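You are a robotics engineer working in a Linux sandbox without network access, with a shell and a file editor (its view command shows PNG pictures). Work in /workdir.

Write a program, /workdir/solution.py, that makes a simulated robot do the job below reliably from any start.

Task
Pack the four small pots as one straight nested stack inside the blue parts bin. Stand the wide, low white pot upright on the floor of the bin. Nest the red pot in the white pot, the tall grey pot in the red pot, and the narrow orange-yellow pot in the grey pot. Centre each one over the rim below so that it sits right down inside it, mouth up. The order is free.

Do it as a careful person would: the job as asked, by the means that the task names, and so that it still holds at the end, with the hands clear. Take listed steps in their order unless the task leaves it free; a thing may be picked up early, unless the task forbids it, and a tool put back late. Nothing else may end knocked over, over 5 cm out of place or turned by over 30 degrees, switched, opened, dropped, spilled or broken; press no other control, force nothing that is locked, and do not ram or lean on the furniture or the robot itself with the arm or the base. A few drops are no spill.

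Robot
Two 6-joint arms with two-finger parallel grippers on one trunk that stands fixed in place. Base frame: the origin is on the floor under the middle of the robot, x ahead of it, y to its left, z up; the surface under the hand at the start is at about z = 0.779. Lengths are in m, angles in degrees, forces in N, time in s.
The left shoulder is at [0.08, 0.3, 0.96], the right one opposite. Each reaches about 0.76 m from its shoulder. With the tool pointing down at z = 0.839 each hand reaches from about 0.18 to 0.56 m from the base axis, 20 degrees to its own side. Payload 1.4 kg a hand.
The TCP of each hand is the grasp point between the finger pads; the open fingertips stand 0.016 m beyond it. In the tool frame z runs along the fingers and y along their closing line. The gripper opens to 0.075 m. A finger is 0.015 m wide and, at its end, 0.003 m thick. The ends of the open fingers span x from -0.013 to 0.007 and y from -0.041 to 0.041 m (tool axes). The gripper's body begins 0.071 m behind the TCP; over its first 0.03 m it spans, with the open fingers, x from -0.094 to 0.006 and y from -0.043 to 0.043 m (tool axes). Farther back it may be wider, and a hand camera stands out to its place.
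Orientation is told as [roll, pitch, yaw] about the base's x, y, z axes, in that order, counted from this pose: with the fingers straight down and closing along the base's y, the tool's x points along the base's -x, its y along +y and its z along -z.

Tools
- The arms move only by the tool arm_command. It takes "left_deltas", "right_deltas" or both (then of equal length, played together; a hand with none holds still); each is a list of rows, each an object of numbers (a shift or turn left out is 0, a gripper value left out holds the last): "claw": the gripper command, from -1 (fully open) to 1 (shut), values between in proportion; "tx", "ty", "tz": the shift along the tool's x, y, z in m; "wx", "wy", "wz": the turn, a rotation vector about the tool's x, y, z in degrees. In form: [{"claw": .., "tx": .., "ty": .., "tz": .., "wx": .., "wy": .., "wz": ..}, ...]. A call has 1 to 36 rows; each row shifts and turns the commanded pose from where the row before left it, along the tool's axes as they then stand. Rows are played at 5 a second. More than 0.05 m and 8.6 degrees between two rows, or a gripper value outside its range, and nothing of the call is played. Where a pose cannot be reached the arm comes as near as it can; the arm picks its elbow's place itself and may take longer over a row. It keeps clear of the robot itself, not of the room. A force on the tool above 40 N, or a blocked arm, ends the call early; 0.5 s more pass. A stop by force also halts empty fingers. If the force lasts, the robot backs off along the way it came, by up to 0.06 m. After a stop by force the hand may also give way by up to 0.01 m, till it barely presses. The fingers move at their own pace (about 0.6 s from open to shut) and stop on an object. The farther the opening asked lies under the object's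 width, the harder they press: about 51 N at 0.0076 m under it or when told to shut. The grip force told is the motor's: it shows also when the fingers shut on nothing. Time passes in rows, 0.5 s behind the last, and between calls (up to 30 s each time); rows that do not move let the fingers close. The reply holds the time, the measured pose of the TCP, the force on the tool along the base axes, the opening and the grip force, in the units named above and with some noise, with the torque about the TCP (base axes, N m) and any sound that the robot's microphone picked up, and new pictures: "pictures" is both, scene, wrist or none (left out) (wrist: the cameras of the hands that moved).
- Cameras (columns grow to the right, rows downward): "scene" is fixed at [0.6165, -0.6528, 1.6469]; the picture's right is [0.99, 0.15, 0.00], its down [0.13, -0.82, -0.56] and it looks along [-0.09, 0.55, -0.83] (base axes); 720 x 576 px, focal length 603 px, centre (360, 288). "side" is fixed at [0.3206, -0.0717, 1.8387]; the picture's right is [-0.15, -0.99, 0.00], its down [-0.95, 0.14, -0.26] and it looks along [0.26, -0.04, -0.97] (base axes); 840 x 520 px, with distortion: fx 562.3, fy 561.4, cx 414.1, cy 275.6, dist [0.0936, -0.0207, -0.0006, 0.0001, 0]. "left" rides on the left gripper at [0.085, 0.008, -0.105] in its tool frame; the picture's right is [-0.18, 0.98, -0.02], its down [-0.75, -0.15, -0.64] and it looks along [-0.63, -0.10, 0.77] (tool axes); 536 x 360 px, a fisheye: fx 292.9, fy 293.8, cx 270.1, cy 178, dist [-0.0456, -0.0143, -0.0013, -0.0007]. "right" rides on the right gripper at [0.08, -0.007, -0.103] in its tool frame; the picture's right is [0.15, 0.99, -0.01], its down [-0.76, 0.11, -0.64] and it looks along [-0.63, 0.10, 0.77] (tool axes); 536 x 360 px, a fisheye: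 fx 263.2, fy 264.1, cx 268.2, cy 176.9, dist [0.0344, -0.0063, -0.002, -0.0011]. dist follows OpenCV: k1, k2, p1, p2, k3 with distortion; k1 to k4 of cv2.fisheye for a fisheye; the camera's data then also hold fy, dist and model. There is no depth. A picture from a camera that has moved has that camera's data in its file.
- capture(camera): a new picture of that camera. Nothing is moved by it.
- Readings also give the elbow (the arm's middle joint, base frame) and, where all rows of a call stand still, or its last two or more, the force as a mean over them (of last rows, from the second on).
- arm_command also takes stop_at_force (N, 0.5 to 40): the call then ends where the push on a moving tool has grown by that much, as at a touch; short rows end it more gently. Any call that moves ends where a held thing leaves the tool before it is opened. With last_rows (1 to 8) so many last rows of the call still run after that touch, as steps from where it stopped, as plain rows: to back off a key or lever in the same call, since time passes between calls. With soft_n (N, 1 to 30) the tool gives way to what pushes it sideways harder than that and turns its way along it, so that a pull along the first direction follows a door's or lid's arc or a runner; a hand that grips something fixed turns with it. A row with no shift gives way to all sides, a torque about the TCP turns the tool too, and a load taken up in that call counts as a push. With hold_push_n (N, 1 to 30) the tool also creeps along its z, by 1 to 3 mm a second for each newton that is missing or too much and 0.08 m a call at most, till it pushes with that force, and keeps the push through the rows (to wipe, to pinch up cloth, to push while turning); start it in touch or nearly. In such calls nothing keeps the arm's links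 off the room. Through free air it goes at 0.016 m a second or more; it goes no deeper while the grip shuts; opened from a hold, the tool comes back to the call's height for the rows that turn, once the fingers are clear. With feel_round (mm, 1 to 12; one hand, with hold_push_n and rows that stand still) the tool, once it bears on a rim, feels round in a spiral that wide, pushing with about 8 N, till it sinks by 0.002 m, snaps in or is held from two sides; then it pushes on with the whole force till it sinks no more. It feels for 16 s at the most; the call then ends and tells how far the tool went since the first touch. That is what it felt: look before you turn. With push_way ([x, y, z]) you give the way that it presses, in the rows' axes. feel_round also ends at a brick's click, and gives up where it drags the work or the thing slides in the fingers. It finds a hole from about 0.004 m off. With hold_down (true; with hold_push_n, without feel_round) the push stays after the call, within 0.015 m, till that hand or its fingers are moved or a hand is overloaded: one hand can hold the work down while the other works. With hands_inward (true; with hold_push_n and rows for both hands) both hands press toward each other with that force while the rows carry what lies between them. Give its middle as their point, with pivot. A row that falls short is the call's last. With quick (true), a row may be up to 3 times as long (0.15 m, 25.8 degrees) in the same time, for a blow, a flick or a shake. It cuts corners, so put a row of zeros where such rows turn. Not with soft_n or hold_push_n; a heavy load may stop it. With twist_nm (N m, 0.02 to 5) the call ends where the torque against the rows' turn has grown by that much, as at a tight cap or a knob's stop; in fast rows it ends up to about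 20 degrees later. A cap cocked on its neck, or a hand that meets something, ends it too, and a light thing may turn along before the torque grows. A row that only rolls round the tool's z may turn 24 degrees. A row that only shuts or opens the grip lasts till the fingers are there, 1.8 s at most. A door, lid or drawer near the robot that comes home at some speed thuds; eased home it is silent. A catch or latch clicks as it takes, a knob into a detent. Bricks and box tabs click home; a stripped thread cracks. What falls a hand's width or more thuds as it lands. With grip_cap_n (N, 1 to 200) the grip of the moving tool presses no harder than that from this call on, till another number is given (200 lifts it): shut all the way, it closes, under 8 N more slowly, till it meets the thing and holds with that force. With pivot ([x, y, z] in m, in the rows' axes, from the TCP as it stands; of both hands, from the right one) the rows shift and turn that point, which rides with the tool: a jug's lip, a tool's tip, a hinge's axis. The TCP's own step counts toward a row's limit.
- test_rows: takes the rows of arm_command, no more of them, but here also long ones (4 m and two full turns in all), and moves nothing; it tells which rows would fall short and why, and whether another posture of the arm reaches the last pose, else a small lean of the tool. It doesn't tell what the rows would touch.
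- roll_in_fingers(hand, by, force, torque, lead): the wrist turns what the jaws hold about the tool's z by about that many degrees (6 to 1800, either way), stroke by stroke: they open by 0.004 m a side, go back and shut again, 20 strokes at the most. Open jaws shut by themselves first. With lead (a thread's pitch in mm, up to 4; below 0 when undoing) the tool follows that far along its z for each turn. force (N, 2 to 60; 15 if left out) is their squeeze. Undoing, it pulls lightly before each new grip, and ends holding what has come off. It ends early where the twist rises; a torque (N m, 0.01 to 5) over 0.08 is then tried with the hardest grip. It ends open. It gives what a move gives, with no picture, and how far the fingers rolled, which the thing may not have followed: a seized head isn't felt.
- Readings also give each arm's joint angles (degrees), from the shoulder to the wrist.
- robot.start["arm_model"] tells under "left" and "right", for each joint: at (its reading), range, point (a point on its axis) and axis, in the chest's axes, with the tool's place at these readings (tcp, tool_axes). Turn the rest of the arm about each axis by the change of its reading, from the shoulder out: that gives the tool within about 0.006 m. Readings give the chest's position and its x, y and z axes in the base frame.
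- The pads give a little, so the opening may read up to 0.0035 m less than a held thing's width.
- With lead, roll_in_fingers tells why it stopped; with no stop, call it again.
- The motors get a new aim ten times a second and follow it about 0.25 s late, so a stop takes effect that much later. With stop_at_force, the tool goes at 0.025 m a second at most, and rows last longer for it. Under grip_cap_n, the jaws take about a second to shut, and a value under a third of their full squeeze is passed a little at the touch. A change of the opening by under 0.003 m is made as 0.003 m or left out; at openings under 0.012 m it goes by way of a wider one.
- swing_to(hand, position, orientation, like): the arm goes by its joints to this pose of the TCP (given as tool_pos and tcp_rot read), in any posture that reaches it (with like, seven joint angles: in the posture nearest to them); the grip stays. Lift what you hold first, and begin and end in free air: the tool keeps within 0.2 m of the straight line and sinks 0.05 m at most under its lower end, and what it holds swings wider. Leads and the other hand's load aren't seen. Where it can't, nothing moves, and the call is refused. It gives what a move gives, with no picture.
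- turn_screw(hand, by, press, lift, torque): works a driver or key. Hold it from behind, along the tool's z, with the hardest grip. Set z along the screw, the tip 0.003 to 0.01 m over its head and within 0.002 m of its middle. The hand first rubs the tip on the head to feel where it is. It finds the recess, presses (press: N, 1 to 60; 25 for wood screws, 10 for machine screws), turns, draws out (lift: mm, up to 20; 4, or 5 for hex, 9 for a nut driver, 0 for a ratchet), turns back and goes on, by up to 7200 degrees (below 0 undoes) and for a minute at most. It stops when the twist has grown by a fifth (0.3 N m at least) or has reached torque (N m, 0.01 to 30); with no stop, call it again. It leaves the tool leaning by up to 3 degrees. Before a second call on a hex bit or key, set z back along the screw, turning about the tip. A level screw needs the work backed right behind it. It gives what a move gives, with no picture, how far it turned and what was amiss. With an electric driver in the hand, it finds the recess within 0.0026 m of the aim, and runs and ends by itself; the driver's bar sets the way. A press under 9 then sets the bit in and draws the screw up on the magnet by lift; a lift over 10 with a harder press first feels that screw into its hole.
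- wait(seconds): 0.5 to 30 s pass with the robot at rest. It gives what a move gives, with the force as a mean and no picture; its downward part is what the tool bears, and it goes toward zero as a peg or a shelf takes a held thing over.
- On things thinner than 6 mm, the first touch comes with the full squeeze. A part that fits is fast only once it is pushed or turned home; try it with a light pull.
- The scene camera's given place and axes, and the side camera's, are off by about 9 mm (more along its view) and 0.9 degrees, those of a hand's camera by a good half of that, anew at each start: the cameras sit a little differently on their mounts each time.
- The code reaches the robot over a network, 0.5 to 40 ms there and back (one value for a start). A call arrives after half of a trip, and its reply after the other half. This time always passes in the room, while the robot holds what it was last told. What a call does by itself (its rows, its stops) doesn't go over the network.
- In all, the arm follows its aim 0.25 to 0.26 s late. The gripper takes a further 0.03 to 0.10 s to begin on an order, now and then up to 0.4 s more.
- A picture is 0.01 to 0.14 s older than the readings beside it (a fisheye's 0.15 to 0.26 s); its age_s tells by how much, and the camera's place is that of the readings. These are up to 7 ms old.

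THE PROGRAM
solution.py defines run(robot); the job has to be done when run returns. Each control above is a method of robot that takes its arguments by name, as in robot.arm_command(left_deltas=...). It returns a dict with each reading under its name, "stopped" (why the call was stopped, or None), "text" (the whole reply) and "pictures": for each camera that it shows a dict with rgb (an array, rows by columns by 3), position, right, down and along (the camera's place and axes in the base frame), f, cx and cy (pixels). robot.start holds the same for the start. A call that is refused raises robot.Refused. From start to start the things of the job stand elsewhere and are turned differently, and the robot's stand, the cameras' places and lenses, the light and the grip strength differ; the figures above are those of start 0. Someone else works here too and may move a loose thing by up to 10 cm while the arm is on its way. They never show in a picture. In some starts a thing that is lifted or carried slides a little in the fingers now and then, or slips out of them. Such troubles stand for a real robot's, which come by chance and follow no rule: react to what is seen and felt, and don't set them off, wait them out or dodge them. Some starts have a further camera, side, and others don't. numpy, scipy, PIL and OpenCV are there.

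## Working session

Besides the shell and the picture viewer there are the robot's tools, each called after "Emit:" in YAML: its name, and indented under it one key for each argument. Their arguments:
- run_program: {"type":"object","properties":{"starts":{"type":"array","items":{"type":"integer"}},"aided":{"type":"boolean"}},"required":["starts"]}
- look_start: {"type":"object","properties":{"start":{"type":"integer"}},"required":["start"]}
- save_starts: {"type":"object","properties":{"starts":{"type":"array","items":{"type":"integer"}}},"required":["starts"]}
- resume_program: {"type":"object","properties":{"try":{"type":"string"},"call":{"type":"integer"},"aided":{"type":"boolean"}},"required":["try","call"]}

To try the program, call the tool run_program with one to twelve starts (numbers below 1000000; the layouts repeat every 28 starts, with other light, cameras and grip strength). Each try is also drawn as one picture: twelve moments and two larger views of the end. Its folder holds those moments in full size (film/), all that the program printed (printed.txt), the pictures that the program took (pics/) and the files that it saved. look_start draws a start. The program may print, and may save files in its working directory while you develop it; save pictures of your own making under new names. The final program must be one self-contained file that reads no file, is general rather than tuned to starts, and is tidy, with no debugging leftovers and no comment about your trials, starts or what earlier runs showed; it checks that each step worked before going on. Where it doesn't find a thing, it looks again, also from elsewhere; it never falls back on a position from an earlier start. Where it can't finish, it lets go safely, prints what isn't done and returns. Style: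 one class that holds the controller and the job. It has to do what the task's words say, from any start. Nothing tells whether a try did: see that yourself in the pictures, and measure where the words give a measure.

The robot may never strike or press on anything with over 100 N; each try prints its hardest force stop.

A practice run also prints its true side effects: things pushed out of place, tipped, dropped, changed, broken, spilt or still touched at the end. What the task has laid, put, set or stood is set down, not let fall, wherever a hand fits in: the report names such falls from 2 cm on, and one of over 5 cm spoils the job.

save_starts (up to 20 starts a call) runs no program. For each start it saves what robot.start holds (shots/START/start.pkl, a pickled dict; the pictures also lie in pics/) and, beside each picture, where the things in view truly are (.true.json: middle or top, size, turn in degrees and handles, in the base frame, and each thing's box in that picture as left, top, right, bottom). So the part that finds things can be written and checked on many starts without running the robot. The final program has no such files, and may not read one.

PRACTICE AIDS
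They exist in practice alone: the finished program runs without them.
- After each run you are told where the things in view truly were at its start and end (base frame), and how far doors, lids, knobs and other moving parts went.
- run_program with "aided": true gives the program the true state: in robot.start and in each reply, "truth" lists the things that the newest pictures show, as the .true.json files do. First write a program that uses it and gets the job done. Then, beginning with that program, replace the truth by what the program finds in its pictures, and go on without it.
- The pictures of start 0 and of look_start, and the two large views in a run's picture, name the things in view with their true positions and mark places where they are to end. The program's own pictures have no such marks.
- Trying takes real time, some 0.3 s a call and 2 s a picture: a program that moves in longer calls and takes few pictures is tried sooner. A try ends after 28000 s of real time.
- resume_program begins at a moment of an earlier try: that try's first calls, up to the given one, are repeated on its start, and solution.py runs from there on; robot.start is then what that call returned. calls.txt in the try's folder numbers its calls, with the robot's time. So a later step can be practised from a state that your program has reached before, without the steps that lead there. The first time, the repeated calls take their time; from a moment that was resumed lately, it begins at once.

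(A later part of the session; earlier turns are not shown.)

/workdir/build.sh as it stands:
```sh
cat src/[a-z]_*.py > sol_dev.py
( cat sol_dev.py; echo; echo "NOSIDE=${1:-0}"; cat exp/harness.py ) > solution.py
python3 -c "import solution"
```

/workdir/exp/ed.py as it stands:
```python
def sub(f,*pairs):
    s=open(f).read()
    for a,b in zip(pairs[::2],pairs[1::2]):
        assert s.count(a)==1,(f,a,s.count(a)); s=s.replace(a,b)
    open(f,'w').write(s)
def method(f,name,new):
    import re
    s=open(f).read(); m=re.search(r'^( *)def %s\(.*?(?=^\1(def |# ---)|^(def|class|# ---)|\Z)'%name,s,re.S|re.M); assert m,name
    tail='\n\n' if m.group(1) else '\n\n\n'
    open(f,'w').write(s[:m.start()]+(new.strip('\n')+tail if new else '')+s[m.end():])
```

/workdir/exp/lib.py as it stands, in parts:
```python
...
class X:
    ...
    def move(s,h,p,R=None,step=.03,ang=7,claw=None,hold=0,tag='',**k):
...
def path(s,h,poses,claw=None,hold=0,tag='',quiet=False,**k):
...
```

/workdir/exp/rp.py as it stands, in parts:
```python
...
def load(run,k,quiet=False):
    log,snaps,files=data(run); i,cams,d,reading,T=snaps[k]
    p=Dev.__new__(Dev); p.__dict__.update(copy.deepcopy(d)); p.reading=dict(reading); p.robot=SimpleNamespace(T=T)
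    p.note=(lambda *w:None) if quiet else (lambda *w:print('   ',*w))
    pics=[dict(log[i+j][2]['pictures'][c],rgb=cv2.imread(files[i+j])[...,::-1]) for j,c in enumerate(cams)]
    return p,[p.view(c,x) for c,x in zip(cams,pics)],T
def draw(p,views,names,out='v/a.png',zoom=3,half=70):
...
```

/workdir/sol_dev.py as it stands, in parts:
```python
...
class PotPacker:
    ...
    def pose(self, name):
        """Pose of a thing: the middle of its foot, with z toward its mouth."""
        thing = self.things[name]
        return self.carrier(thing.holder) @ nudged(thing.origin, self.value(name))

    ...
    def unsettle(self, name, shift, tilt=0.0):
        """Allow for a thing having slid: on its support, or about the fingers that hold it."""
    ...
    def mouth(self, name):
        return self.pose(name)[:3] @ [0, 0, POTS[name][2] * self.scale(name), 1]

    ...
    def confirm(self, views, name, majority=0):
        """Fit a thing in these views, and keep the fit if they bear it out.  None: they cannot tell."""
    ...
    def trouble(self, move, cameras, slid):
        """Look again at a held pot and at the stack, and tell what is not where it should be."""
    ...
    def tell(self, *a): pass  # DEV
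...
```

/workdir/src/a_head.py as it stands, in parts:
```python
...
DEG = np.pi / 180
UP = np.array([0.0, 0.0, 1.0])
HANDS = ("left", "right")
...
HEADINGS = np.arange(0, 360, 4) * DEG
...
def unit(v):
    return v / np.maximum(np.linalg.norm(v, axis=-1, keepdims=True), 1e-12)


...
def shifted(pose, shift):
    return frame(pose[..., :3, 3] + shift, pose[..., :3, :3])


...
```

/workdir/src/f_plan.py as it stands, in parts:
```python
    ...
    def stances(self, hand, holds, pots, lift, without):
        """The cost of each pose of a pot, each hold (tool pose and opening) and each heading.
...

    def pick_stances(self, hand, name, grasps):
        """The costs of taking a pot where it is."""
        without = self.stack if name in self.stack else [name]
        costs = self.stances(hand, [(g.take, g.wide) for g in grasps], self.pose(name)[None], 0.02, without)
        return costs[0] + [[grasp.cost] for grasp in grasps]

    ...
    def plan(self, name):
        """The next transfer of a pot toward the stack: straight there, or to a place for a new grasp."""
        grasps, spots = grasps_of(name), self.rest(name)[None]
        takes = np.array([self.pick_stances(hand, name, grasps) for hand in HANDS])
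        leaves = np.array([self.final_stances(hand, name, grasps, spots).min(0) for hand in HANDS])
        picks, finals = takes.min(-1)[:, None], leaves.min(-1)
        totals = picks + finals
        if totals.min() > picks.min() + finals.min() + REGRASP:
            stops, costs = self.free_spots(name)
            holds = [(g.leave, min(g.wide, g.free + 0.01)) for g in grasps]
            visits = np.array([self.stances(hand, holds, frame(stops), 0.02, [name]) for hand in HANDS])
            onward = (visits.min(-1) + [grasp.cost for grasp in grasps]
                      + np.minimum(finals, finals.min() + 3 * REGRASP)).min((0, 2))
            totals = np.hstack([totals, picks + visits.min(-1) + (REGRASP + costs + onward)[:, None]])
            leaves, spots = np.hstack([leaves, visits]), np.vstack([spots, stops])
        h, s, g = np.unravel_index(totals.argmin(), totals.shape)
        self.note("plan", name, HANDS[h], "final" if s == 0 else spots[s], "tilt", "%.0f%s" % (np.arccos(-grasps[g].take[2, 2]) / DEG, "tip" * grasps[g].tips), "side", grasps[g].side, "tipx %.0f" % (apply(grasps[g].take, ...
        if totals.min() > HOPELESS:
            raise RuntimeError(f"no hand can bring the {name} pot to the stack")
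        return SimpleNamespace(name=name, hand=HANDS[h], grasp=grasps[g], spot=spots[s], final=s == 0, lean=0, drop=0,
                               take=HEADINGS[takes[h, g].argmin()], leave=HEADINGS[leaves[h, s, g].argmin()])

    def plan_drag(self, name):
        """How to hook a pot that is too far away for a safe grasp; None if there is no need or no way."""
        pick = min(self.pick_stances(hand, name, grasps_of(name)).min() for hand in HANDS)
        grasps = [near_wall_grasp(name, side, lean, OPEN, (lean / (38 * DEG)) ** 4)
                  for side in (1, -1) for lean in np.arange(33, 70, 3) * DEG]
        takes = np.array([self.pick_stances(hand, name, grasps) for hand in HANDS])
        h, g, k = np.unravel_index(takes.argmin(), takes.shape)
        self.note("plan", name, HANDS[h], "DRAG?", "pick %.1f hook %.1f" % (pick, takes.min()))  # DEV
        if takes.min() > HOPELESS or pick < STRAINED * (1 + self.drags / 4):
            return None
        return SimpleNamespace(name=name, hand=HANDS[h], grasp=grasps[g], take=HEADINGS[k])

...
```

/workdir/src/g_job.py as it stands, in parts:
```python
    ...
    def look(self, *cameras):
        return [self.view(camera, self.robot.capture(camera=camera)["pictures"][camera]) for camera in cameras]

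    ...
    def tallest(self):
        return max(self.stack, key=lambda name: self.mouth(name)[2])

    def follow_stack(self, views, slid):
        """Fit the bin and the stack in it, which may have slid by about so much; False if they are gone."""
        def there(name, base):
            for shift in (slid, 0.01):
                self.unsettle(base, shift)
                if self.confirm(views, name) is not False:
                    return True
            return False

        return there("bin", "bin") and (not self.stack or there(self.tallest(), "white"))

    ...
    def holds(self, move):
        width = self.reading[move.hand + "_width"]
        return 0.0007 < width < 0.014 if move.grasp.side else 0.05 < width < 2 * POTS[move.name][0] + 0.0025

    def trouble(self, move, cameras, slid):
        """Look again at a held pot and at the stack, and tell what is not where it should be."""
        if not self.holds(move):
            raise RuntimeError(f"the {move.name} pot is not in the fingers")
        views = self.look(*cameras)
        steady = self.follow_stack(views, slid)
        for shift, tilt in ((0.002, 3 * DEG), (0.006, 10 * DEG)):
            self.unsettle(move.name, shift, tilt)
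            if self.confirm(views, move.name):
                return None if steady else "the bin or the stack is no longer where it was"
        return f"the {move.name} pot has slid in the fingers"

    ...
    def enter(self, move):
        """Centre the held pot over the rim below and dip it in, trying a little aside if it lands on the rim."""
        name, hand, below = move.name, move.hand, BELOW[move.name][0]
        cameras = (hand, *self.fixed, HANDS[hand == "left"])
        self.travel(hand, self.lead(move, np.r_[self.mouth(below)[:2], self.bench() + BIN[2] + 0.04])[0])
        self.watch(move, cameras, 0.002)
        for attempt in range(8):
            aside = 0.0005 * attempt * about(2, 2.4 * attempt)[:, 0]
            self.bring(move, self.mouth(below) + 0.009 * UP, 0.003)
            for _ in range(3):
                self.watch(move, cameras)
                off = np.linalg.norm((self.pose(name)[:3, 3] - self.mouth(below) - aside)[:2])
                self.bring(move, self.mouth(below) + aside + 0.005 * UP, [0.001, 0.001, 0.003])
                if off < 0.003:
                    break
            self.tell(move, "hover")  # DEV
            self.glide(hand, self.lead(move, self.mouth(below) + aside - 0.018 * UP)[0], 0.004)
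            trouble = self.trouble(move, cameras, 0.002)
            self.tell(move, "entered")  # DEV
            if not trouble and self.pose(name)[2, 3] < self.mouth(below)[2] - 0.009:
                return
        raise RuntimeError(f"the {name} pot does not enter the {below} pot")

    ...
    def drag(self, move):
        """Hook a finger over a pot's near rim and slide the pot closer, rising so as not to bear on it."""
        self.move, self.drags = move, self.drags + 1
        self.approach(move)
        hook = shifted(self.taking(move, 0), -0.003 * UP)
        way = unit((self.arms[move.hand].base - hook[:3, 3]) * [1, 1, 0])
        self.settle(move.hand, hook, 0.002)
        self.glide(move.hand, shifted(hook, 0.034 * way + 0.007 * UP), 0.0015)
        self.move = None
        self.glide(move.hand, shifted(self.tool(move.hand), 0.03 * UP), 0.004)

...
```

```bash
cd /workdir && cat exp/rp.py exp/d1.py exp/ed.py; grep -c TURN runs/018_*/log.txt; cat exp/sum.py
```

```text
"""replay helper: p,views,T = load(run, look_index)"""
import sys,pickle,glob,copy,functools; sys.path[:0]=['.','exp']
from solution import *
np.set_printoptions(precision=3,suppress=True,linewidth=220)
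@functools.lru_cache(4)
def data(run):
    log,snaps=pickle.load(open(f'runs/{run}/log.pkl','rb'))
    files=[f for f in sorted(glob.glob(f'runs/{run}/pics/*.png'),key=lambda f:int(f.split('/')[-1].split('_')[0])) if '/000_' not in f]
    caps=[i for i,l in enumerate(log) if l[0]=='capture']
    return log,snaps,dict(zip(caps,files))
def load(run,k,quiet=False):
    log,snaps,files=data(run); i,cams,d,reading,T=snaps[k]
    p=Dev.__new__(Dev); p.__dict__.update(copy.deepcopy(d)); p.reading=dict(reading); p.robot=SimpleNamespace(T=T)
    p.note=(lambda *w:None) if quiet else (lambda *w:print('   ',*w))
    pics=[dict(log[i+j][2]['pictures'][c],rgb=cv2.imread(files[i+j])[...,::-1]) for j,c in enumerate(cams)]
    return p,[p.view(c,x) for c,x in zip(cams,pics)],T
def draw(p,views,names,out='v/a.png',zoom=3,half=70):
    tiles=[]
    for v in views:
        im=cv2.resize(v.image[...,::-1].astype(np.uint8),None,fx=zoom,fy=zoom,interpolation=cv2.INTER_CUBIC)
        for n,col in zip(names,[(0,255,0),(255,0,255),(0,255,255),(255,255,0),(0,0,255)]):
            e=p.outline(v,n)
            for a in project(v,p.eye(v),apply(p.pose(n),p.scale(n)*e.points)): cv2.circle(im,tuple(np.round((a+.5)*zoom-.5).astype(int).tolist()),1,col,-1)
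        c=np.clip(project(v,p.eye(v),p.centre(names[0])),half,np.array(v.image.shape[1::-1])-half).astype(int)*zoom; h=half*zoom
        tiles.append(im[c[1]-h:c[1]+h,c[0]-h:c[0]+h])
    cv2.imwrite(out,np.hstack(tiles))
"""full hand view(s) with the outlines before (red) and after (green) the fit"""
import sys; sys.path[:0]=['exp']
from rp import *
tiles=[]; Z=1.8
for a in sys.argv[1:]:
    run,k=a.split(':'); p,views,T=load(run,int(k)); n=p.move.name; v=views[0]
    im=cv2.resize(v.image[...,::-1].astype(np.uint8),None,fx=Z,fy=Z,interpolation=cv2.INTER_CUBIC)
    for col in((0,0,255),(0,255,0)):
        for m in [n]+p.stack[-1:]+['bin']:
            e=p.outline(v,m)
            for q in project(v,p.eye(v),apply(p.pose(m),p.scale(m)*e.points)): cv2.circle(im,tuple(np.round((q+.5)*Z-.5).astype(int).tolist()),1,col,-1)
        print(a,'pot in tool',(np.linalg.inv(p.tool(v.name))@p.pose(n))[:3,3]*1e3,'scale',p.scale(n))
        if col[1]: break
        if p.carries(p.move): p.look=lambda *c:views; print(p.trouble(p.move,(),.001))
        else: p.unsettle(n,.006); p.confirm(views,n)
    tiles.append(im[::-1,::-1])
tiles+=[0*tiles[0]]*(len(tiles)%2)
cv2.imwrite('v/a.png',np.vstack([np.hstack(tiles[i:i+2]) for i in range(0,len(tiles),2)]))
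def sub(f,*pairs):
    s=open(f).read()
    for a,b in zip(pairs[::2],pairs[1::2]):
        assert s.count(a)==1,(f,a,s.count(a)); s=s.replace(a,b)
    open(f,'w').write(s)
def method(f,name,new):
    import re
    s=open(f).read(); m=re.search(r'^( *)def %s\(.*?(?=^\1(def |# ---)|^(def|class|# ---)|\Z)'%name,s,re.S|re.M); assert m,name
    tail='\n\n' if m.group(1) else '\n\n\n'
    open(f,'w').write(s[:m.start()]+(new.strip('\n')+tail if new else '')+s[m.end():])
runs/018_start16/log.txt:0
runs/018_start24/log.txt:0
runs/018_start25/log.txt:0
runs/018_start26/log.txt:1
runs/018_start4/log.txt:0
runs/018_start56/log.txt:0
runs/018_start57/log.txt:1
runs/018_start58/log.txt:0
runs/018_start59/log.txt:0
runs/018_start61/log.txt:0
runs/018_start63/log.txt:0
import sys,glob,re
for d in sorted(glob.glob(f'runs/{sys.argv[1]}_start*'),key=lambda d:int(d.split('start')[1])):
    out=d[5:]+':'
    for l in open(d+'/log.txt'):
        w=l.split(); t=re.search(r'true \[(.*?)\] tilt (\d+) (\d+) rel (\S+)',l); e=re.search(r'est \[(.*?)\]',l)
        f=lambda x:','.join('%d'%round(float(a)) for a in x.split())
        if len(w)<2: continue
        if 'DRAG?' in w: out+=f"\n   {w[0]} drag? {w[6]}/{w[8]}" if float(w[6])>16 else ''
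        elif w[1]=='plan': out+=f"\n   {w[0]} {w[2]} {w[3][0]}{'' if w[4]=='final' else ' TURN' if w[4]=='TURN' else ' RELAY'} t{w[w.index('tilt')+1]} T{w[w.index('total')+1]}"
        elif w[1]=='TELL' and w[2] in('hover','down','RESULT','entered'): out+=f" |{w[2][:4]} "+(f"{f(t[1])} t{t[2]}"+(f" r{t[4][:-2]}" if 'orange' in l else '') if t else '')+(f" (est {f(e[1])})" if e and (w[2]=='RESULT' or not t) else '')
        elif w[1]=='finish' and (w[2]!='0' or w[3]!='0.0'): out+=' FIN '+w[2]+' '+w[3][:5]+' c'+w[5][:4]
        elif w[1] in('SETBACK','HEARD'): out+=f" !!{w[0]} "+' '.join(w[2:])[:70]
        elif w[1]=='END': out+='\n   '+l.strip()
    print(out)
```

```bash
cd /workdir && export OMP_NUM_THREADS=1 && sh build.sh && python3 - <<'E'
import sys; sys.path[:0]=['exp']
from rp import *
p,views,T=load('018_start4',25)
p.unsettle('grey',.002,3*DEG); p.confirm(views,'grey')
draw(p,views,['red','grey'],zoom=4,half=55)
E
```

```text
    fit right grey 0.68 59 0.52
    fit scene grey 0.95 42 0.49
    fit side grey 0.57 33 0.56
      chk grey ri+ sc+ si+ le. err [ 3.6 -7.7  5.1] tilt 0.8/0
```

View /workdir/v/a.png

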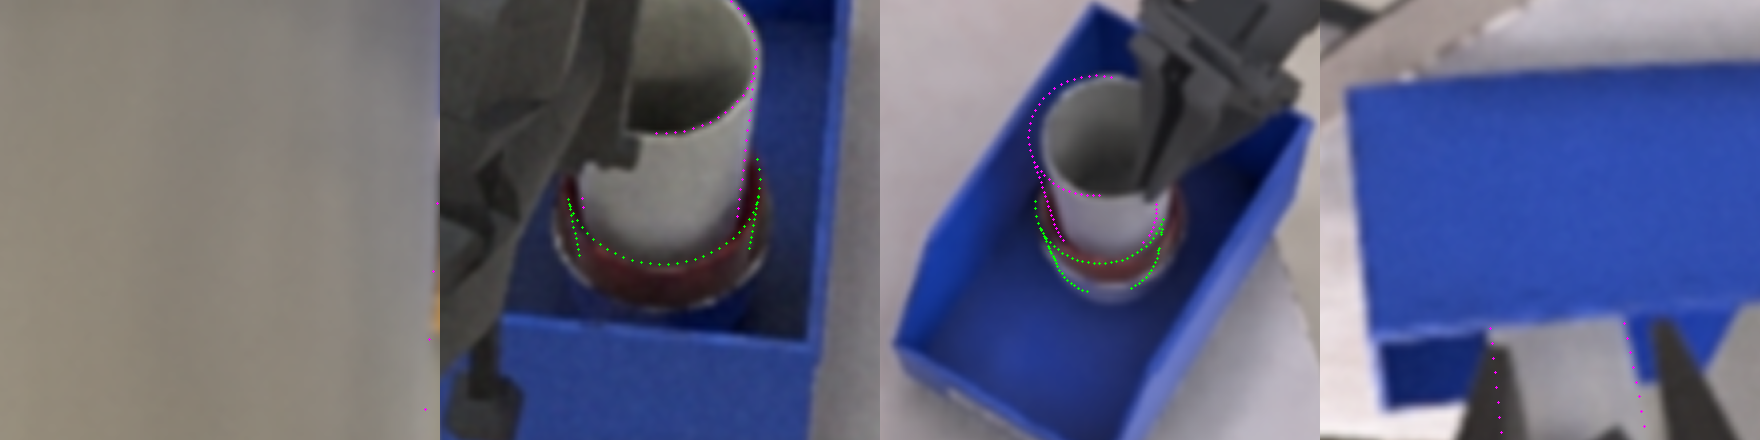

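```bash
cd /workdir && grep -n "LOOK\|TELL\|SETB" runs/014_start25/log.txt | cut -c1-220 | sed -n 25,60p
```

```text
226:#89 TELL RESULT -0.0016423257816814418 red est [0.2 0.  2.3] true [0. 0. 4.] tilt 0 0 rel -2.0 white [0.41, 0.484, 0.817] F [-1.8, -0.9, -1.7] w 0.075 q [28. 10. 90. 64. -2.  2.]
227:#90 LOOK 15 ('scene', 'side', 'left', 'right') survey step
245:#95 LOOK 16 ('left', 'scene', 'side') approach pick
254:#101 LOOK 17 ('left',) approach pick
264:#107 LOOK 18 ('left', 'scene', 'side') watch pick
273:#110 TELL lifted grey est [281.1 -44.7   5.2] true [275. -45.   6.] tilt 1 0 rel 2.0 red [0.41, 0.484, 0.831] F [1.4, 0.8, -1.9] w 0.0033 q [ 13.  47.  61.  18. -10.  -9.]
275:#111 LOOK 19 ('left', 'scene', 'side', 'right') watch enter
294:#120 LOOK 20 ('left', 'scene', 'side', 'right') watch enter
310:#125 TELL hover grey est [-0.7  0.5 74.2] true [ 3.  1. 75.] tilt 1 0 rel 9.0 red [0.41, 0.484, 0.831] F [2.8, 0.8, 0.9] w 0.0033 q [ 35. -12. 125.  11.   0.   1.]
311:#126 LOOK 21 ('left', 'scene', 'side', 'right') watch enter
323:#130 SETBACK the bin is no longer where it was
326:#132 LOOK 22 ('left', 'scene', 'side') watch stand
339:#135 TELL hover grey est [-204.6  120.6   20.4] true [-204.  124.   17.] tilt 0 0 rel 13.0 red [0.417, 0.486, 0.831] F [-0.7, 0.7, -3.2] w 0.0033 q [ 72. -18. 142.   1.  -2.  -1.]
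343:#137 TELL down grey est [-209.1  125.4   -5.4] true [-206.  129.   -7.] tilt 2 0 rel 12.0 red [0.417, 0.486, 0.831] F [-0.5, 0.8, 2.8] w 0.0033 q [ 74. -14. 147.  -9.  -0.  -0.]
346:#140 LOOK 23 ('scene', 'side', 'left', 'right') inspect step
357:#144 TELL RESULT -0.001476591900562929 red est [-0.1 -0.   2.5] true [0. 0. 4.] tilt 0 0 rel -2.0 white [0.417, 0.486, 0.817] F [-3.3, -1.2, -1.8] w 0.0746 q [29. 11. 89. 65. -2.  2.]
358:#145 LOOK 24 ('scene', 'side', 'left', 'right') survey step
376:#150 LOOK 25 ('left', 'scene', 'side') approach pick
383:#154 LOOK 26 ('left',) approach pick
391:#158 LOOK 27 ('left', 'scene', 'side') watch pick
403:#161 TELL lifted grey est [-209.2  119.2   10.2] true [-207.  126.    7.] tilt 1 0 rel 7.0 red [0.417, 0.486, 0.831] F [0.6, 1.3, -2.8] w 0.0026 q [ 74.   4. 115.  34.  -1.   1.]
405:#162 LOOK 28 ('left', 'scene', 'side', 'right') watch enter
424:#169 LOOK 29 ('left', 'scene', 'side', 'right') watch enter
441:#174 TELL hover grey est [ 0.6  0.2 75.5] true [ 0.  0. 79.] tilt 1 0 rel -6.0 red [0.417, 0.486, 0.831] F [-3.7, -1.9, -1.1] w 0.0026 q [34. 14. 87. 52.  2.  9.]
442:#175 LOOK 30 ('left', 'scene', 'side', 'right') watch enter
457:#179 TELL entered grey est [-7.3 -0.9 49.6] true [-1.  0. 52.] tilt 1 0 rel -6.0 red [0.417, 0.486, 0.831] F [0.4, 0.3, 1.2] w 0.0026 q [34. 14. 92. 47.  2.  9.]
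461:#181 TELL down grey est [-2.6 -1.  22.5] true [-1.  0. 24.] tilt 0 2 rel -5.0 red [0.421, 0.486, 0.832] F [3.2, 2.9, 0.6] w 0.0026 q [34. 15. 98. 40.  2.  8.]
464:#184 LOOK 31 ('scene', 'side', 'left', 'right') inspect step
476:#188 TELL RESULT -0.002703156309908583 grey est [-0.7  0.5 20.2] true [-1.  0. 24.] tilt 2 0 rel -5.0 red [0.419, 0.486, 0.831] F [0.2, 1.1, -1.8] w 0.0746 q [28. 12. 87. 65. -2.  2.]
477:#189 LOOK 32 ('scene', 'side', 'left', 'right') survey step
490:#194 LOOK 33 ('left', 'scene', 'side') approach pick
497:#198 LOOK 34 ('left',) approach pick
505:#202 LOOK 35 ('left', 'scene', 'side') watch pick
516:#205 TELL lifted orange est [-85.4 288.2 -19.6] true [-83. 288. -23.] tilt 1 2 rel -15.0 grey [0.418, 0.486, 0.875] F [-0.3, 0.5, -3.0] w 0.0649 q [61. 39. 79. 20. -4.  1.]
518:#206 LOOK 36 ('left', 'scene', 'side', 'right') watch enter
537:#212 LOOK 37 ('left', 'scene', 'side', 'right') watch enter
```

```bash
cd /workdir && grep -h "TELL entered" runs/01[1-8]_*/log.txt | awk '{print}' | python3 -c "
import sys,re,glob
for f in sorted(glob.glob('runs/01[1-8]_*/log.txt')):
    last=None
    for l in open(f):
        if ' LOOK ' in l: last=l.split()[2]
        if 'TELL entered' in l:
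            t=re.search(r'true \[(.*?)\] tilt (\d+) (\d+)',l); e=re.search(r'est \[(.*?)\]',l)
            if not t: continue
            n=l.split()[3]; z=float(t[1].split()[2]); H={'red':50.4,'grey':70.2,'orange':110.4}[n]
            if z>H-9 or int(t[2])>4 or int(t[3])>3: print(f[5:-8],last,n,'true',t[1],'tilts',t[2],t[3],'est',e[1],'H',H)
"; grep -h "TELL entered" runs/01[1-8]_*/log.txt | wc -l
```

```text
011_start11 22 grey true 11.  4. 69. tilts 3 0 est 11.3  2.2 68.6 H 70.2
011_start11 24 grey true  5.  8. 68. tilts 3 3 est  4.5  5.2 68.  H 70.2
011_start11 26 grey true  5.  6. 68. tilts 3 3 est  5.9  4.6 67.7 H 70.2
011_start5 19 red true   2. -12.  50. tilts 2 0 est  0.1 -9.  48.2 H 50.4
011_start9 22 grey true  7. -2. 63. tilts 3 8 est  5.8 -5.1 65.6 H 70.2
011_start9 24 grey true  8.  1. 64. tilts 3 8 est  6.5 -4.4 66.3 H 70.2
012_start9 24 grey true 10.  3. 68. tilts 4 3 est  6.6 -0.5 67.9 H 70.2
012_start9 27 grey true 13.  2. 69. tilts 4 3 est  8.8 -2.1 68.7 H 70.2
148
```

```bash
cd /workdir && export OMP_NUM_THREADS=1 && python3 - <<'E'
import sys; sys.path[:0]=['exp']
from rp import *
p,views,T=load('014_start25',21)
for k in('white','red','grey','bin'): print(k,T[k]['centre'],T[k]['tilt'])
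p.look=lambda *c:views; print(p.trouble(p.move,(),.002))
print((p.pose('grey')[:3,3]-p.mouth('red'))*1e3)
draw(p,views,['red','grey'],zoom=4,half=55)
E
```

```text
white [0.413, 0.486, 0.822] 8
red [0.418, 0.488, 0.837] 12
grey [0.425, 0.492, 0.918] 5
bin [0.398, 0.483, 0.844] 0
    fit left bin 0.9 81 0.31
    fit scene bin 0.7 135 0.87
    fit side bin 0.96 40 0.51
    fit right bin 0.98 69 0.98
      chk bin le+ sc+ si+ ri+ err [-24.7   4.    5.3] tilt 0.0/0
    fit scene red 0.17 26 0.29
    fit side red 0.23 28 0.63
      chk red le. sc. siX ri. err [-29.5   0.3  -0.8] tilt 0.2/12
    fit scene red 0.4 27 0.3
    fit side red 0.33 24 0.55
      chk red le. sc+ siX ri. err [-24.1   7.6  -0.8] tilt 0.2/12
    fit left grey 0.8 106 0.69
    fit scene grey 0.95 82 0.87
    fit side grey 0.91 31 0.66
    fit right grey 0.45 36 0.78
      chk grey le+ sc+ si+ ri+ err [-23.2   3.4   4.2] tilt 3.7/5
None
[11.348  1.492 -4.095]
```

View /workdir/v/a.png

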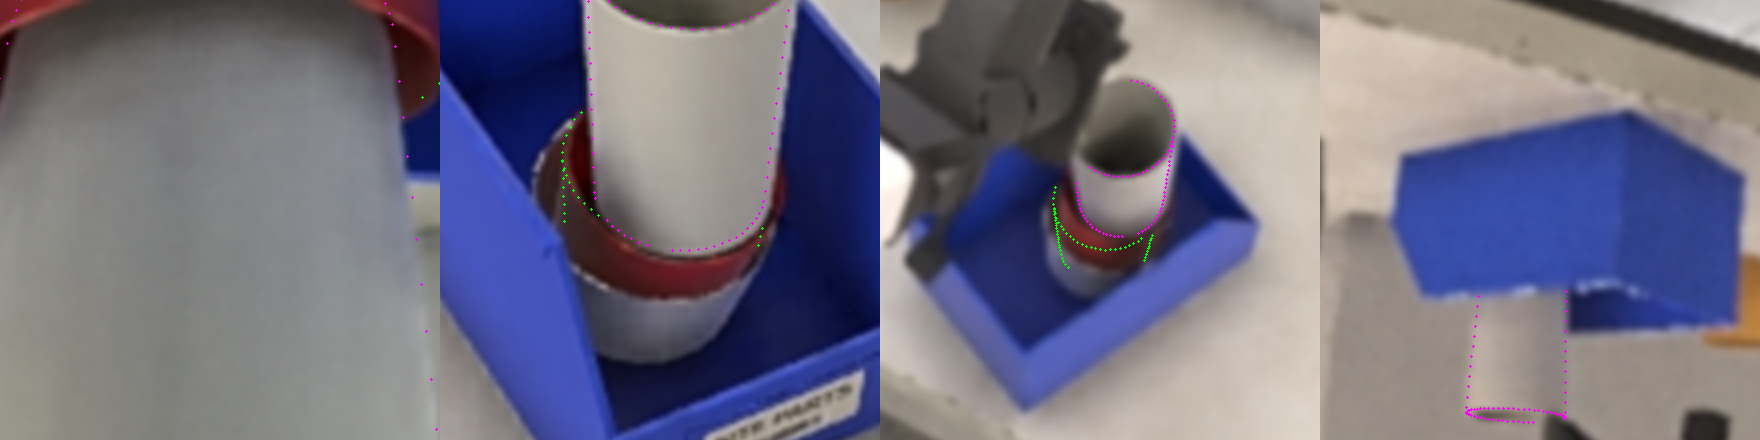

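```bash
cd /workdir && export OMP_NUM_THREADS=1 && rm -rf /tmp/src_019 && cp -r src /tmp/src_019 && python3 - <<'E'
import sys; sys.path[:0]=['exp']
from ed import *
f='src/g_job.py'
method(f,'follow_stack','''
    def follow_stack(self, views, slides):
        """Fit the bin and the stack in it, allowing in turn for slides of these sizes; False if they are gone."""
        def there(name, base):
            for slide in slides:
                self.unsettle(base, slide)
                if self.confirm(views, name) is not False:
                    return True
            return False

        return there("bin", "bin") and (not self.stack or there(self.tallest(), "white"))
''')
method(f,'trouble','''
    def follow_held(self, views, move):
        """Fit the held pot; False if it is not seen about where the fingers took it."""
        if not self.holds(move):
            raise RuntimeError(f"the {move.name} pot is not in the fingers")
        for shift, tilt in ((0.002, 3 * DEG), (0.006, 10 * DEG)):
            self.unsettle(move.name, shift, tilt)
            if self.confirm(views, move.name):
                return True
        return False
''')
method(f,'watch','''
    def watch(self, move, cameras, slide=0.0005):
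        """Look again at the stack and the held pot; on the way into the bin, both have to be there."""
        views = self.look(*cameras)
        steady = self.follow_stack(views, (slide, 0.01))
        if not self.follow_held(views, move) and move.final:
            raise RuntimeError(f"the {move.name} pot has slid in the fingers")
        if not steady and move.final:
            raise RuntimeError("the bin or the stack is no longer where it was")
''')
sub(f,'''            trouble = self.trouble(move, cameras, 0.002)
            self.tell(move, "entered")  # DEV
            if not trouble and self.pose(name)[2, 3] < self.mouth(below)[2] - 0.009:
                return
''','''            views = self.look(*cameras)
            self.follow_stack(views, (0.002,))
            if self.follow_held(views, move) and self.pose(name)[2, 3] < self.mouth(below)[2] - 0.009:
                self.tell(move, "entered")  # DEV
                return
            self.tell(move, "entered")  # DEV
''',
'''        way = unit((self.arms[move.hand].base - hook[:3, 3]) * [1, 1, 0])
''','',
'shifted(hook, 0.034 * way + 0.007 * UP)','shifted(hook, move.pull + 0.007 * UP)')
f='src/f_plan.py'
method(f,'pick_stances','''
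    def pick_stances(self, hand, name, grasps, shift=0.0):
        """The costs of taking a pot where it is, or shifted from there."""
        without = self.stack if name in self.stack else [name]
        pots = shifted(self.pose(name), shift)[None]
        costs = self.stances(hand, [(grasp.take, grasp.wide) for grasp in grasps], pots, 0.02, without)
        return costs[0] + [[grasp.cost] for grasp in grasps]
''')
sub(f,'''        takes = np.array([self.pick_stances(hand, name, grasps) for hand in HANDS])
        h, g, k = np.unravel_index(takes.argmin(), takes.shape)
''','''        pulls = [0.034 * unit((self.arms[hand].base - self.pose(name)[:3, 3]) * [1, 1, 0]) for hand in HANDS]
        takes = np.array([[self.pick_stances(hand, name, grasps, shift) for shift in (0.0, pull)]
                          for hand, pull in zip(HANDS, pulls)]).max(1)
        h, g, k = np.unravel_index(takes.argmin(), takes.shape)
''','grasp=grasps[g], take=HEADINGS[k])','grasp=grasps[g], take=HEADINGS[k], pull=pulls[h])')
E
sh build.sh
```

```text
(no output)
```

Emit:
run_program:
  starts: [84,88,100,108,110,24,26,99,104,98,85,86]
  aided: true

```text
start 84: the program ran to its end; ended at 263 s after 206 calls; force stops 0; side effects: none; picture: runs/020_start84/film.png
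truly, at the start (base frame, m): oil pot middle [0.509, -0.004, 0.804], turned -132.0 degrees; tote top [0.533, -0.211, 0.783], turned -87.0 degrees; spare pot middle [0.678, -0.433, 0.814], turned 179.0 degrees; brush jar middle [0.741, -0.26, 0.834], turned 27.0 degrees; resin pot middle [0.762, -0.014, 0.819], turned -175.0 degrees; parts bin middle [0.533, -0.211, 0.837], turned -87.0 degrees
truly, at the end (base frame, m): oil pot middle [0.515, -0.213, 0.808], turned -112.0 degrees; spare pot middle [0.515, -0.213, 0.822], turned -132.0 degrees; brush jar middle [0.514, -0.213, 0.865], turned -4.0 degrees; resin pot middle [0.514, -0.212, 0.87], turned 177.0 degrees; parts bin middle [0.533, -0.211, 0.837], turned -87.0 degrees
Setback: the grey pot is no longer where it was
The four pots are nested in the bin.

start 88: the program ran to its end; ended at 291 s after 212 calls; force stops 0; side effects: none; picture: runs/020_start88/film.png
truly, at the start (base frame, m): oil pot middle [0.626, 0.318, 0.81], turned -144.0 degrees; tote top [0.589, -0.043, 0.788], turned 136.0 degrees; spare pot middle [0.618, -0.325, 0.82], turned -18.0 degrees; brush jar middle [0.777, -0.242, 0.839], turned -95.0 degrees; resin pot middle [0.818, 0.212, 0.824], turned -155.0 degrees; parts bin middle [0.589, -0.043, 0.844], turned 136.0 degrees
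truly, at the end (base frame, m): oil pot middle [0.582, -0.07, 0.814], turned 163.0 degrees; tote top [0.589, -0.043, 0.788], turned 136.0 degrees; spare pot middle [0.582, -0.07, 0.827], turned 28.0 degrees; brush jar middle [0.583, -0.069, 0.87], turned -79.0 degrees; resin pot middle [0.583, -0.069, 0.876], turned 174.0 degrees; parts bin middle [0.589, -0.043, 0.844], turned 136.0 degrees
The four pots are nested in the bin.

start 100: the program ran to its end; ended at 331 s after 258 calls; force stops 0; side effects: none; picture: runs/020_start100/film.png
truly, at the start (base frame, m): oil pot middle [0.689, 0.126, 0.807], turned 43.0 degrees; tote top [0.622, -0.168, 0.786], turned 59.0 degrees; spare pot middle [0.527, -0.392, 0.817], turned -127.0 degrees; brush jar middle [0.664, -0.335, 0.837], turned 40.0 degrees; resin pot middle [0.808, 0.108, 0.822], turned 50.0 degrees; parts bin middle [0.622, -0.168, 0.838], turned 59.0 degrees
truly, at the end (base frame, m): oil pot middle [0.622, -0.166, 0.811], turned 31.0 degrees; spare pot middle [0.622, -0.166, 0.825], turned -112.0 degrees; brush jar middle [0.621, -0.167, 0.868], turned 61.0 degrees; resin pot middle [0.621, -0.167, 0.873], turned 26.0 degrees; parts bin middle [0.622, -0.168, 0.838], turned 59.0 degrees
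Setback: the red pot is no longer where it was
The four pots are nested in the bin.

start 108: the program ran to its end; ended at 283 s after 214 calls; force stops 0; side effects: none; picture: runs/020_start108/film.png
truly, at the start (base frame, m): oil pot middle [0.588, 0.357, 0.813], turned -10.0 degrees; tote top [0.578, 0.019, 0.791], turned -95.0 degrees; spare pot middle [0.521, -0.165, 0.823], turned -130.0 degrees; brush jar middle [0.752, -0.093, 0.843], turned 101.0 degrees; resin pot middle [0.815, 0.155, 0.828], turned -76.0 degrees; parts bin middle [0.578, 0.019, 0.847], turned -95.0 degrees
truly, at the end (base frame, m): oil pot middle [0.558, 0.023, 0.817], turned -67.0 degrees; spare pot middle [0.558, 0.023, 0.831], turned -112.0 degrees; brush jar middle [0.559, 0.024, 0.873], turned 123.0 degrees; resin pot middle [0.559, 0.024, 0.878], turned -95.0 degrees; parts bin middle [0.578, 0.019, 0.847], turned -95.0 degrees
The four pots are nested in the bin.

start 110: the program ran to its end; ended at 333 s after 239 calls; force stops 0; side effects: none; picture: runs/020_start110/film.png
truly, at the start (base frame, m): oil pot middle [0.58, 0.171, 0.812], turned 166.0 degrees; tote top [0.549, -0.166, 0.791], turned 120.0 degrees; spare pot middle [0.606, -0.535, 0.822], turned -22.0 degrees; brush jar middle [0.769, -0.289, 0.842], turned 113.0 degrees; resin pot middle [0.767, -0.017, 0.827], turned 135.0 degrees; parts bin middle [0.549, -0.166, 0.846], turned 120.0 degrees
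truly, at the end (base frame, m): oil pot middle [0.568, -0.158, 0.816], turned 117.0 degrees; spare pot middle [0.568, -0.158, 0.83], turned -17.0 degrees; brush jar middle [0.569, -0.158, 0.872], turned 81.0 degrees; resin pot middle [0.569, -0.157, 0.878], turned 117.0 degrees; parts bin middle [0.55, -0.166, 0.846], turned 120.0 degrees
The four pots are nested in the bin.

start 24: the program ran to its end; ended at 1002 s after 668 calls; force stops 0; side effects: none; picture: runs/020_start24/film.png
truly, at the start (base frame, m): oil pot middle [0.588, 0.357, 0.813], turned -10.0 degrees; tote top [0.578, 0.019, 0.791], turned -95.0 degrees; spare pot middle [0.521, -0.165, 0.823], turned -130.0 degrees; brush jar middle [0.752, -0.093, 0.843], turned 101.0 degrees; resin pot middle [0.815, 0.155, 0.828], turned -76.0 degrees; parts bin middle [0.578, 0.019, 0.847], turned -95.0 degrees
truly, at the end (base frame, m): oil pot middle [0.553, 0.024, 0.817], turned -66.0 degrees; spare pot middle [0.553, 0.024, 0.831], turned -107.0 degrees; brush jar middle [0.555, 0.025, 0.874], turned 141.0 degrees; resin pot middle [0.813, 0.156, 0.828], turned -75.0 degrees; parts bin middle [0.578, 0.019, 0.847], turned -95.0 degrees
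Setback: stopped in row 5 (right hand): the held thing left the tool; the commanded pose is now the measured one
Setback: the fingers did not get round the orange pot
Setback: the fingers did not get round the orange pot
Setback: the fingers did not get round the orange pot
Setback: the fingers did not get round the orange pot
Setback: the fingers did not get round the orange pot
Setback: the fingers did not get round the orange pot
Not done: these pots are not nested in the bin: orange.

start 26: the program ran to its end; ended at 326 s after 233 calls; force stops 0; side effects: none; picture: runs/020_start26/film.png
truly, at the start (base frame, m): oil pot middle [0.58, 0.171, 0.812], turned 166.0 degrees; tote top [0.549, -0.166, 0.791], turned 120.0 degrees; spare pot middle [0.606, -0.535, 0.822], turned -22.0 degrees; brush jar middle [0.769, -0.289, 0.842], turned 113.0 degrees; resin pot middle [0.767, -0.017, 0.827], turned 135.0 degrees; parts bin middle [0.549, -0.166, 0.846], turned 120.0 degrees
truly, at the end (base frame, m): oil pot middle [0.564, -0.159, 0.816], turned 113.0 degrees; spare pot middle [0.564, -0.159, 0.83], turned -16.0 degrees; brush jar middle [0.563, -0.159, 0.872], turned 82.0 degrees; resin pot middle [0.563, -0.159, 0.877], turned 118.0 degrees; parts bin middle [0.549, -0.166, 0.846], turned 120.0 degrees
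The four pots are nested in the bin.

start 99: the program ran to its end; ended at 269 s after 221 calls; force stops 0; side effects: none; picture: runs/020_start99/film.png
truly, at the start (base frame, m): oil pot middle [0.506, 0.245, 0.811], turned -137.0 degrees; tote top [0.724, 0.061, 0.79], turned 81.0 degrees; spare pot middle [0.599, -0.136, 0.821], turned 37.0 degrees; brush jar middle [0.773, -0.256, 0.841], turned 112.0 degrees; resin pot middle [0.679, 0.294, 0.826], turned 12.0 degrees; parts bin middle [0.724, 0.061, 0.845], turned 81.0 degrees
truly, at the end (base frame, m): oil pot middle [0.705, 0.05, 0.815], turned -148.0 degrees; spare pot middle [0.705, 0.05, 0.829], turned 52.0 degrees; brush jar middle [0.706, 0.05, 0.871], turned 151.0 degrees; resin pot middle [0.706, 0.05, 0.877], turned 6.0 degrees
The four pots are nested in the bin.

start 104: the program ran to its end; ended at 353 s after 284 calls; force stops 0; side effects: none; picture: runs/020_start104/film.png
truly, at the start (base frame, m): oil pot middle [0.563, 0.282, 0.81], turned -160.0 degrees; tote top [0.747, 0.054, 0.789], turned 20.0 degrees; spare pot middle [0.612, -0.303, 0.82], turned -126.0 degrees; brush jar middle [0.683, -0.153, 0.84], turned -178.0 degrees; resin pot middle [0.748, 0.259, 0.825], turned 110.0 degrees
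truly, at the end (base frame, m): oil pot middle [0.727, 0.052, 0.814], turned -175.0 degrees; spare pot middle [0.727, 0.052, 0.828], turned -87.0 degrees; brush jar middle [0.728, 0.051, 0.871], turned -134.0 degrees; resin pot middle [0.728, 0.051, 0.876], turned 83.0 degrees
Setback: the fingers missed the orange pot
The four pots are nested in the bin.

start 98: the program ran to its end; ended at 307 s after 232 calls; force stops 0; side effects: none; picture: runs/020_start98/film.png
truly, at the start (base frame, m): oil pot middle [0.793, 0.059, 0.796], turned 107.0 degrees; tote top [0.586, -0.007, 0.774], turned -103.0 degrees; spare pot middle [0.457, -0.269, 0.806], turned 31.0 degrees; brush jar middle [0.54, -0.358, 0.826], turned -11.0 degrees; resin pot middle [0.712, -0.146, 0.811], turned 101.0 degrees; parts bin middle [0.586, -0.007, 0.829], turned -103.0 degrees
truly, at the end (base frame, m): oil pot middle [0.555, 0.005, 0.8], turned 116.0 degrees; spare pot middle [0.555, 0.004, 0.814], turned 65.0 degrees; brush jar middle [0.557, 0.006, 0.855], turned 27.0 degrees; resin pot middle [0.558, 0.007, 0.878], turned 88.0 degrees; parts bin middle [0.587, -0.007, 0.829], turned -103.0 degrees
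Setback: the fingers missed the orange pot
The four pots are nested in the bin.

start 85: the program ran to its end; ended at 251 s after 192 calls; force stops 0; side effects: none; picture: runs/020_start85/film.png
truly, at the start (base frame, m): oil pot middle [0.554, 0.092, 0.812], turned -36.0 degrees; tote top [0.559, -0.192, 0.791], turned 108.0 degrees; spare pot middle [0.653, -0.388, 0.822], turned -171.0 degrees; brush jar middle [0.762, -0.301, 0.842], turned -146.0 degrees; resin pot middle [0.768, 0.124, 0.827], turned 71.0 degrees; parts bin middle [0.559, -0.192, 0.847], turned 108.0 degrees
truly, at the end (base frame, m): oil pot middle [0.574, -0.187, 0.816], turned -99.0 degrees; spare pot middle [0.574, -0.187, 0.83], turned 173.0 degrees; brush jar middle [0.574, -0.187, 0.873], turned 173.0 degrees; resin pot middle [0.574, -0.187, 0.878], turned 29.0 degrees; parts bin middle [0.559, -0.192, 0.847], turned 108.0 degrees
The four pots are nested in the bin.

start 86: the program ran to its end; ended at 227 s after 189 calls; force stops 0; side effects: none; picture: runs/020_start86/film.png
truly, at the start (base frame, m): oil pot middle [0.351, 0.554, 0.81], turned 125.0 degrees; tote top [0.446, 0.354, 0.789], turned 53.0 degrees; spare pot middle [0.602, 0.231, 0.82], turned -1.0 degrees; brush jar middle [0.705, 0.502, 0.84], turned 87.0 degrees; resin pot middle [0.511, 0.694, 0.825], turned 93.0 degrees; parts bin middle [0.446, 0.354, 0.844], turned 53.0 degrees
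truly, at the end (base frame, m): oil pot middle [0.462, 0.344, 0.814], turned 124.0 degrees; tote top [0.446, 0.354, 0.789], turned 53.0 degrees; spare pot middle [0.462, 0.344, 0.828], turned 4.0 degrees; brush jar middle [0.463, 0.343, 0.871], turned 97.0 degrees; resin pot middle [0.463, 0.343, 0.876], turned 60.0 degrees; parts bin middle [0.446, 0.354, 0.844], turned 53.0 degrees
The four pots are nested in the bin.
```

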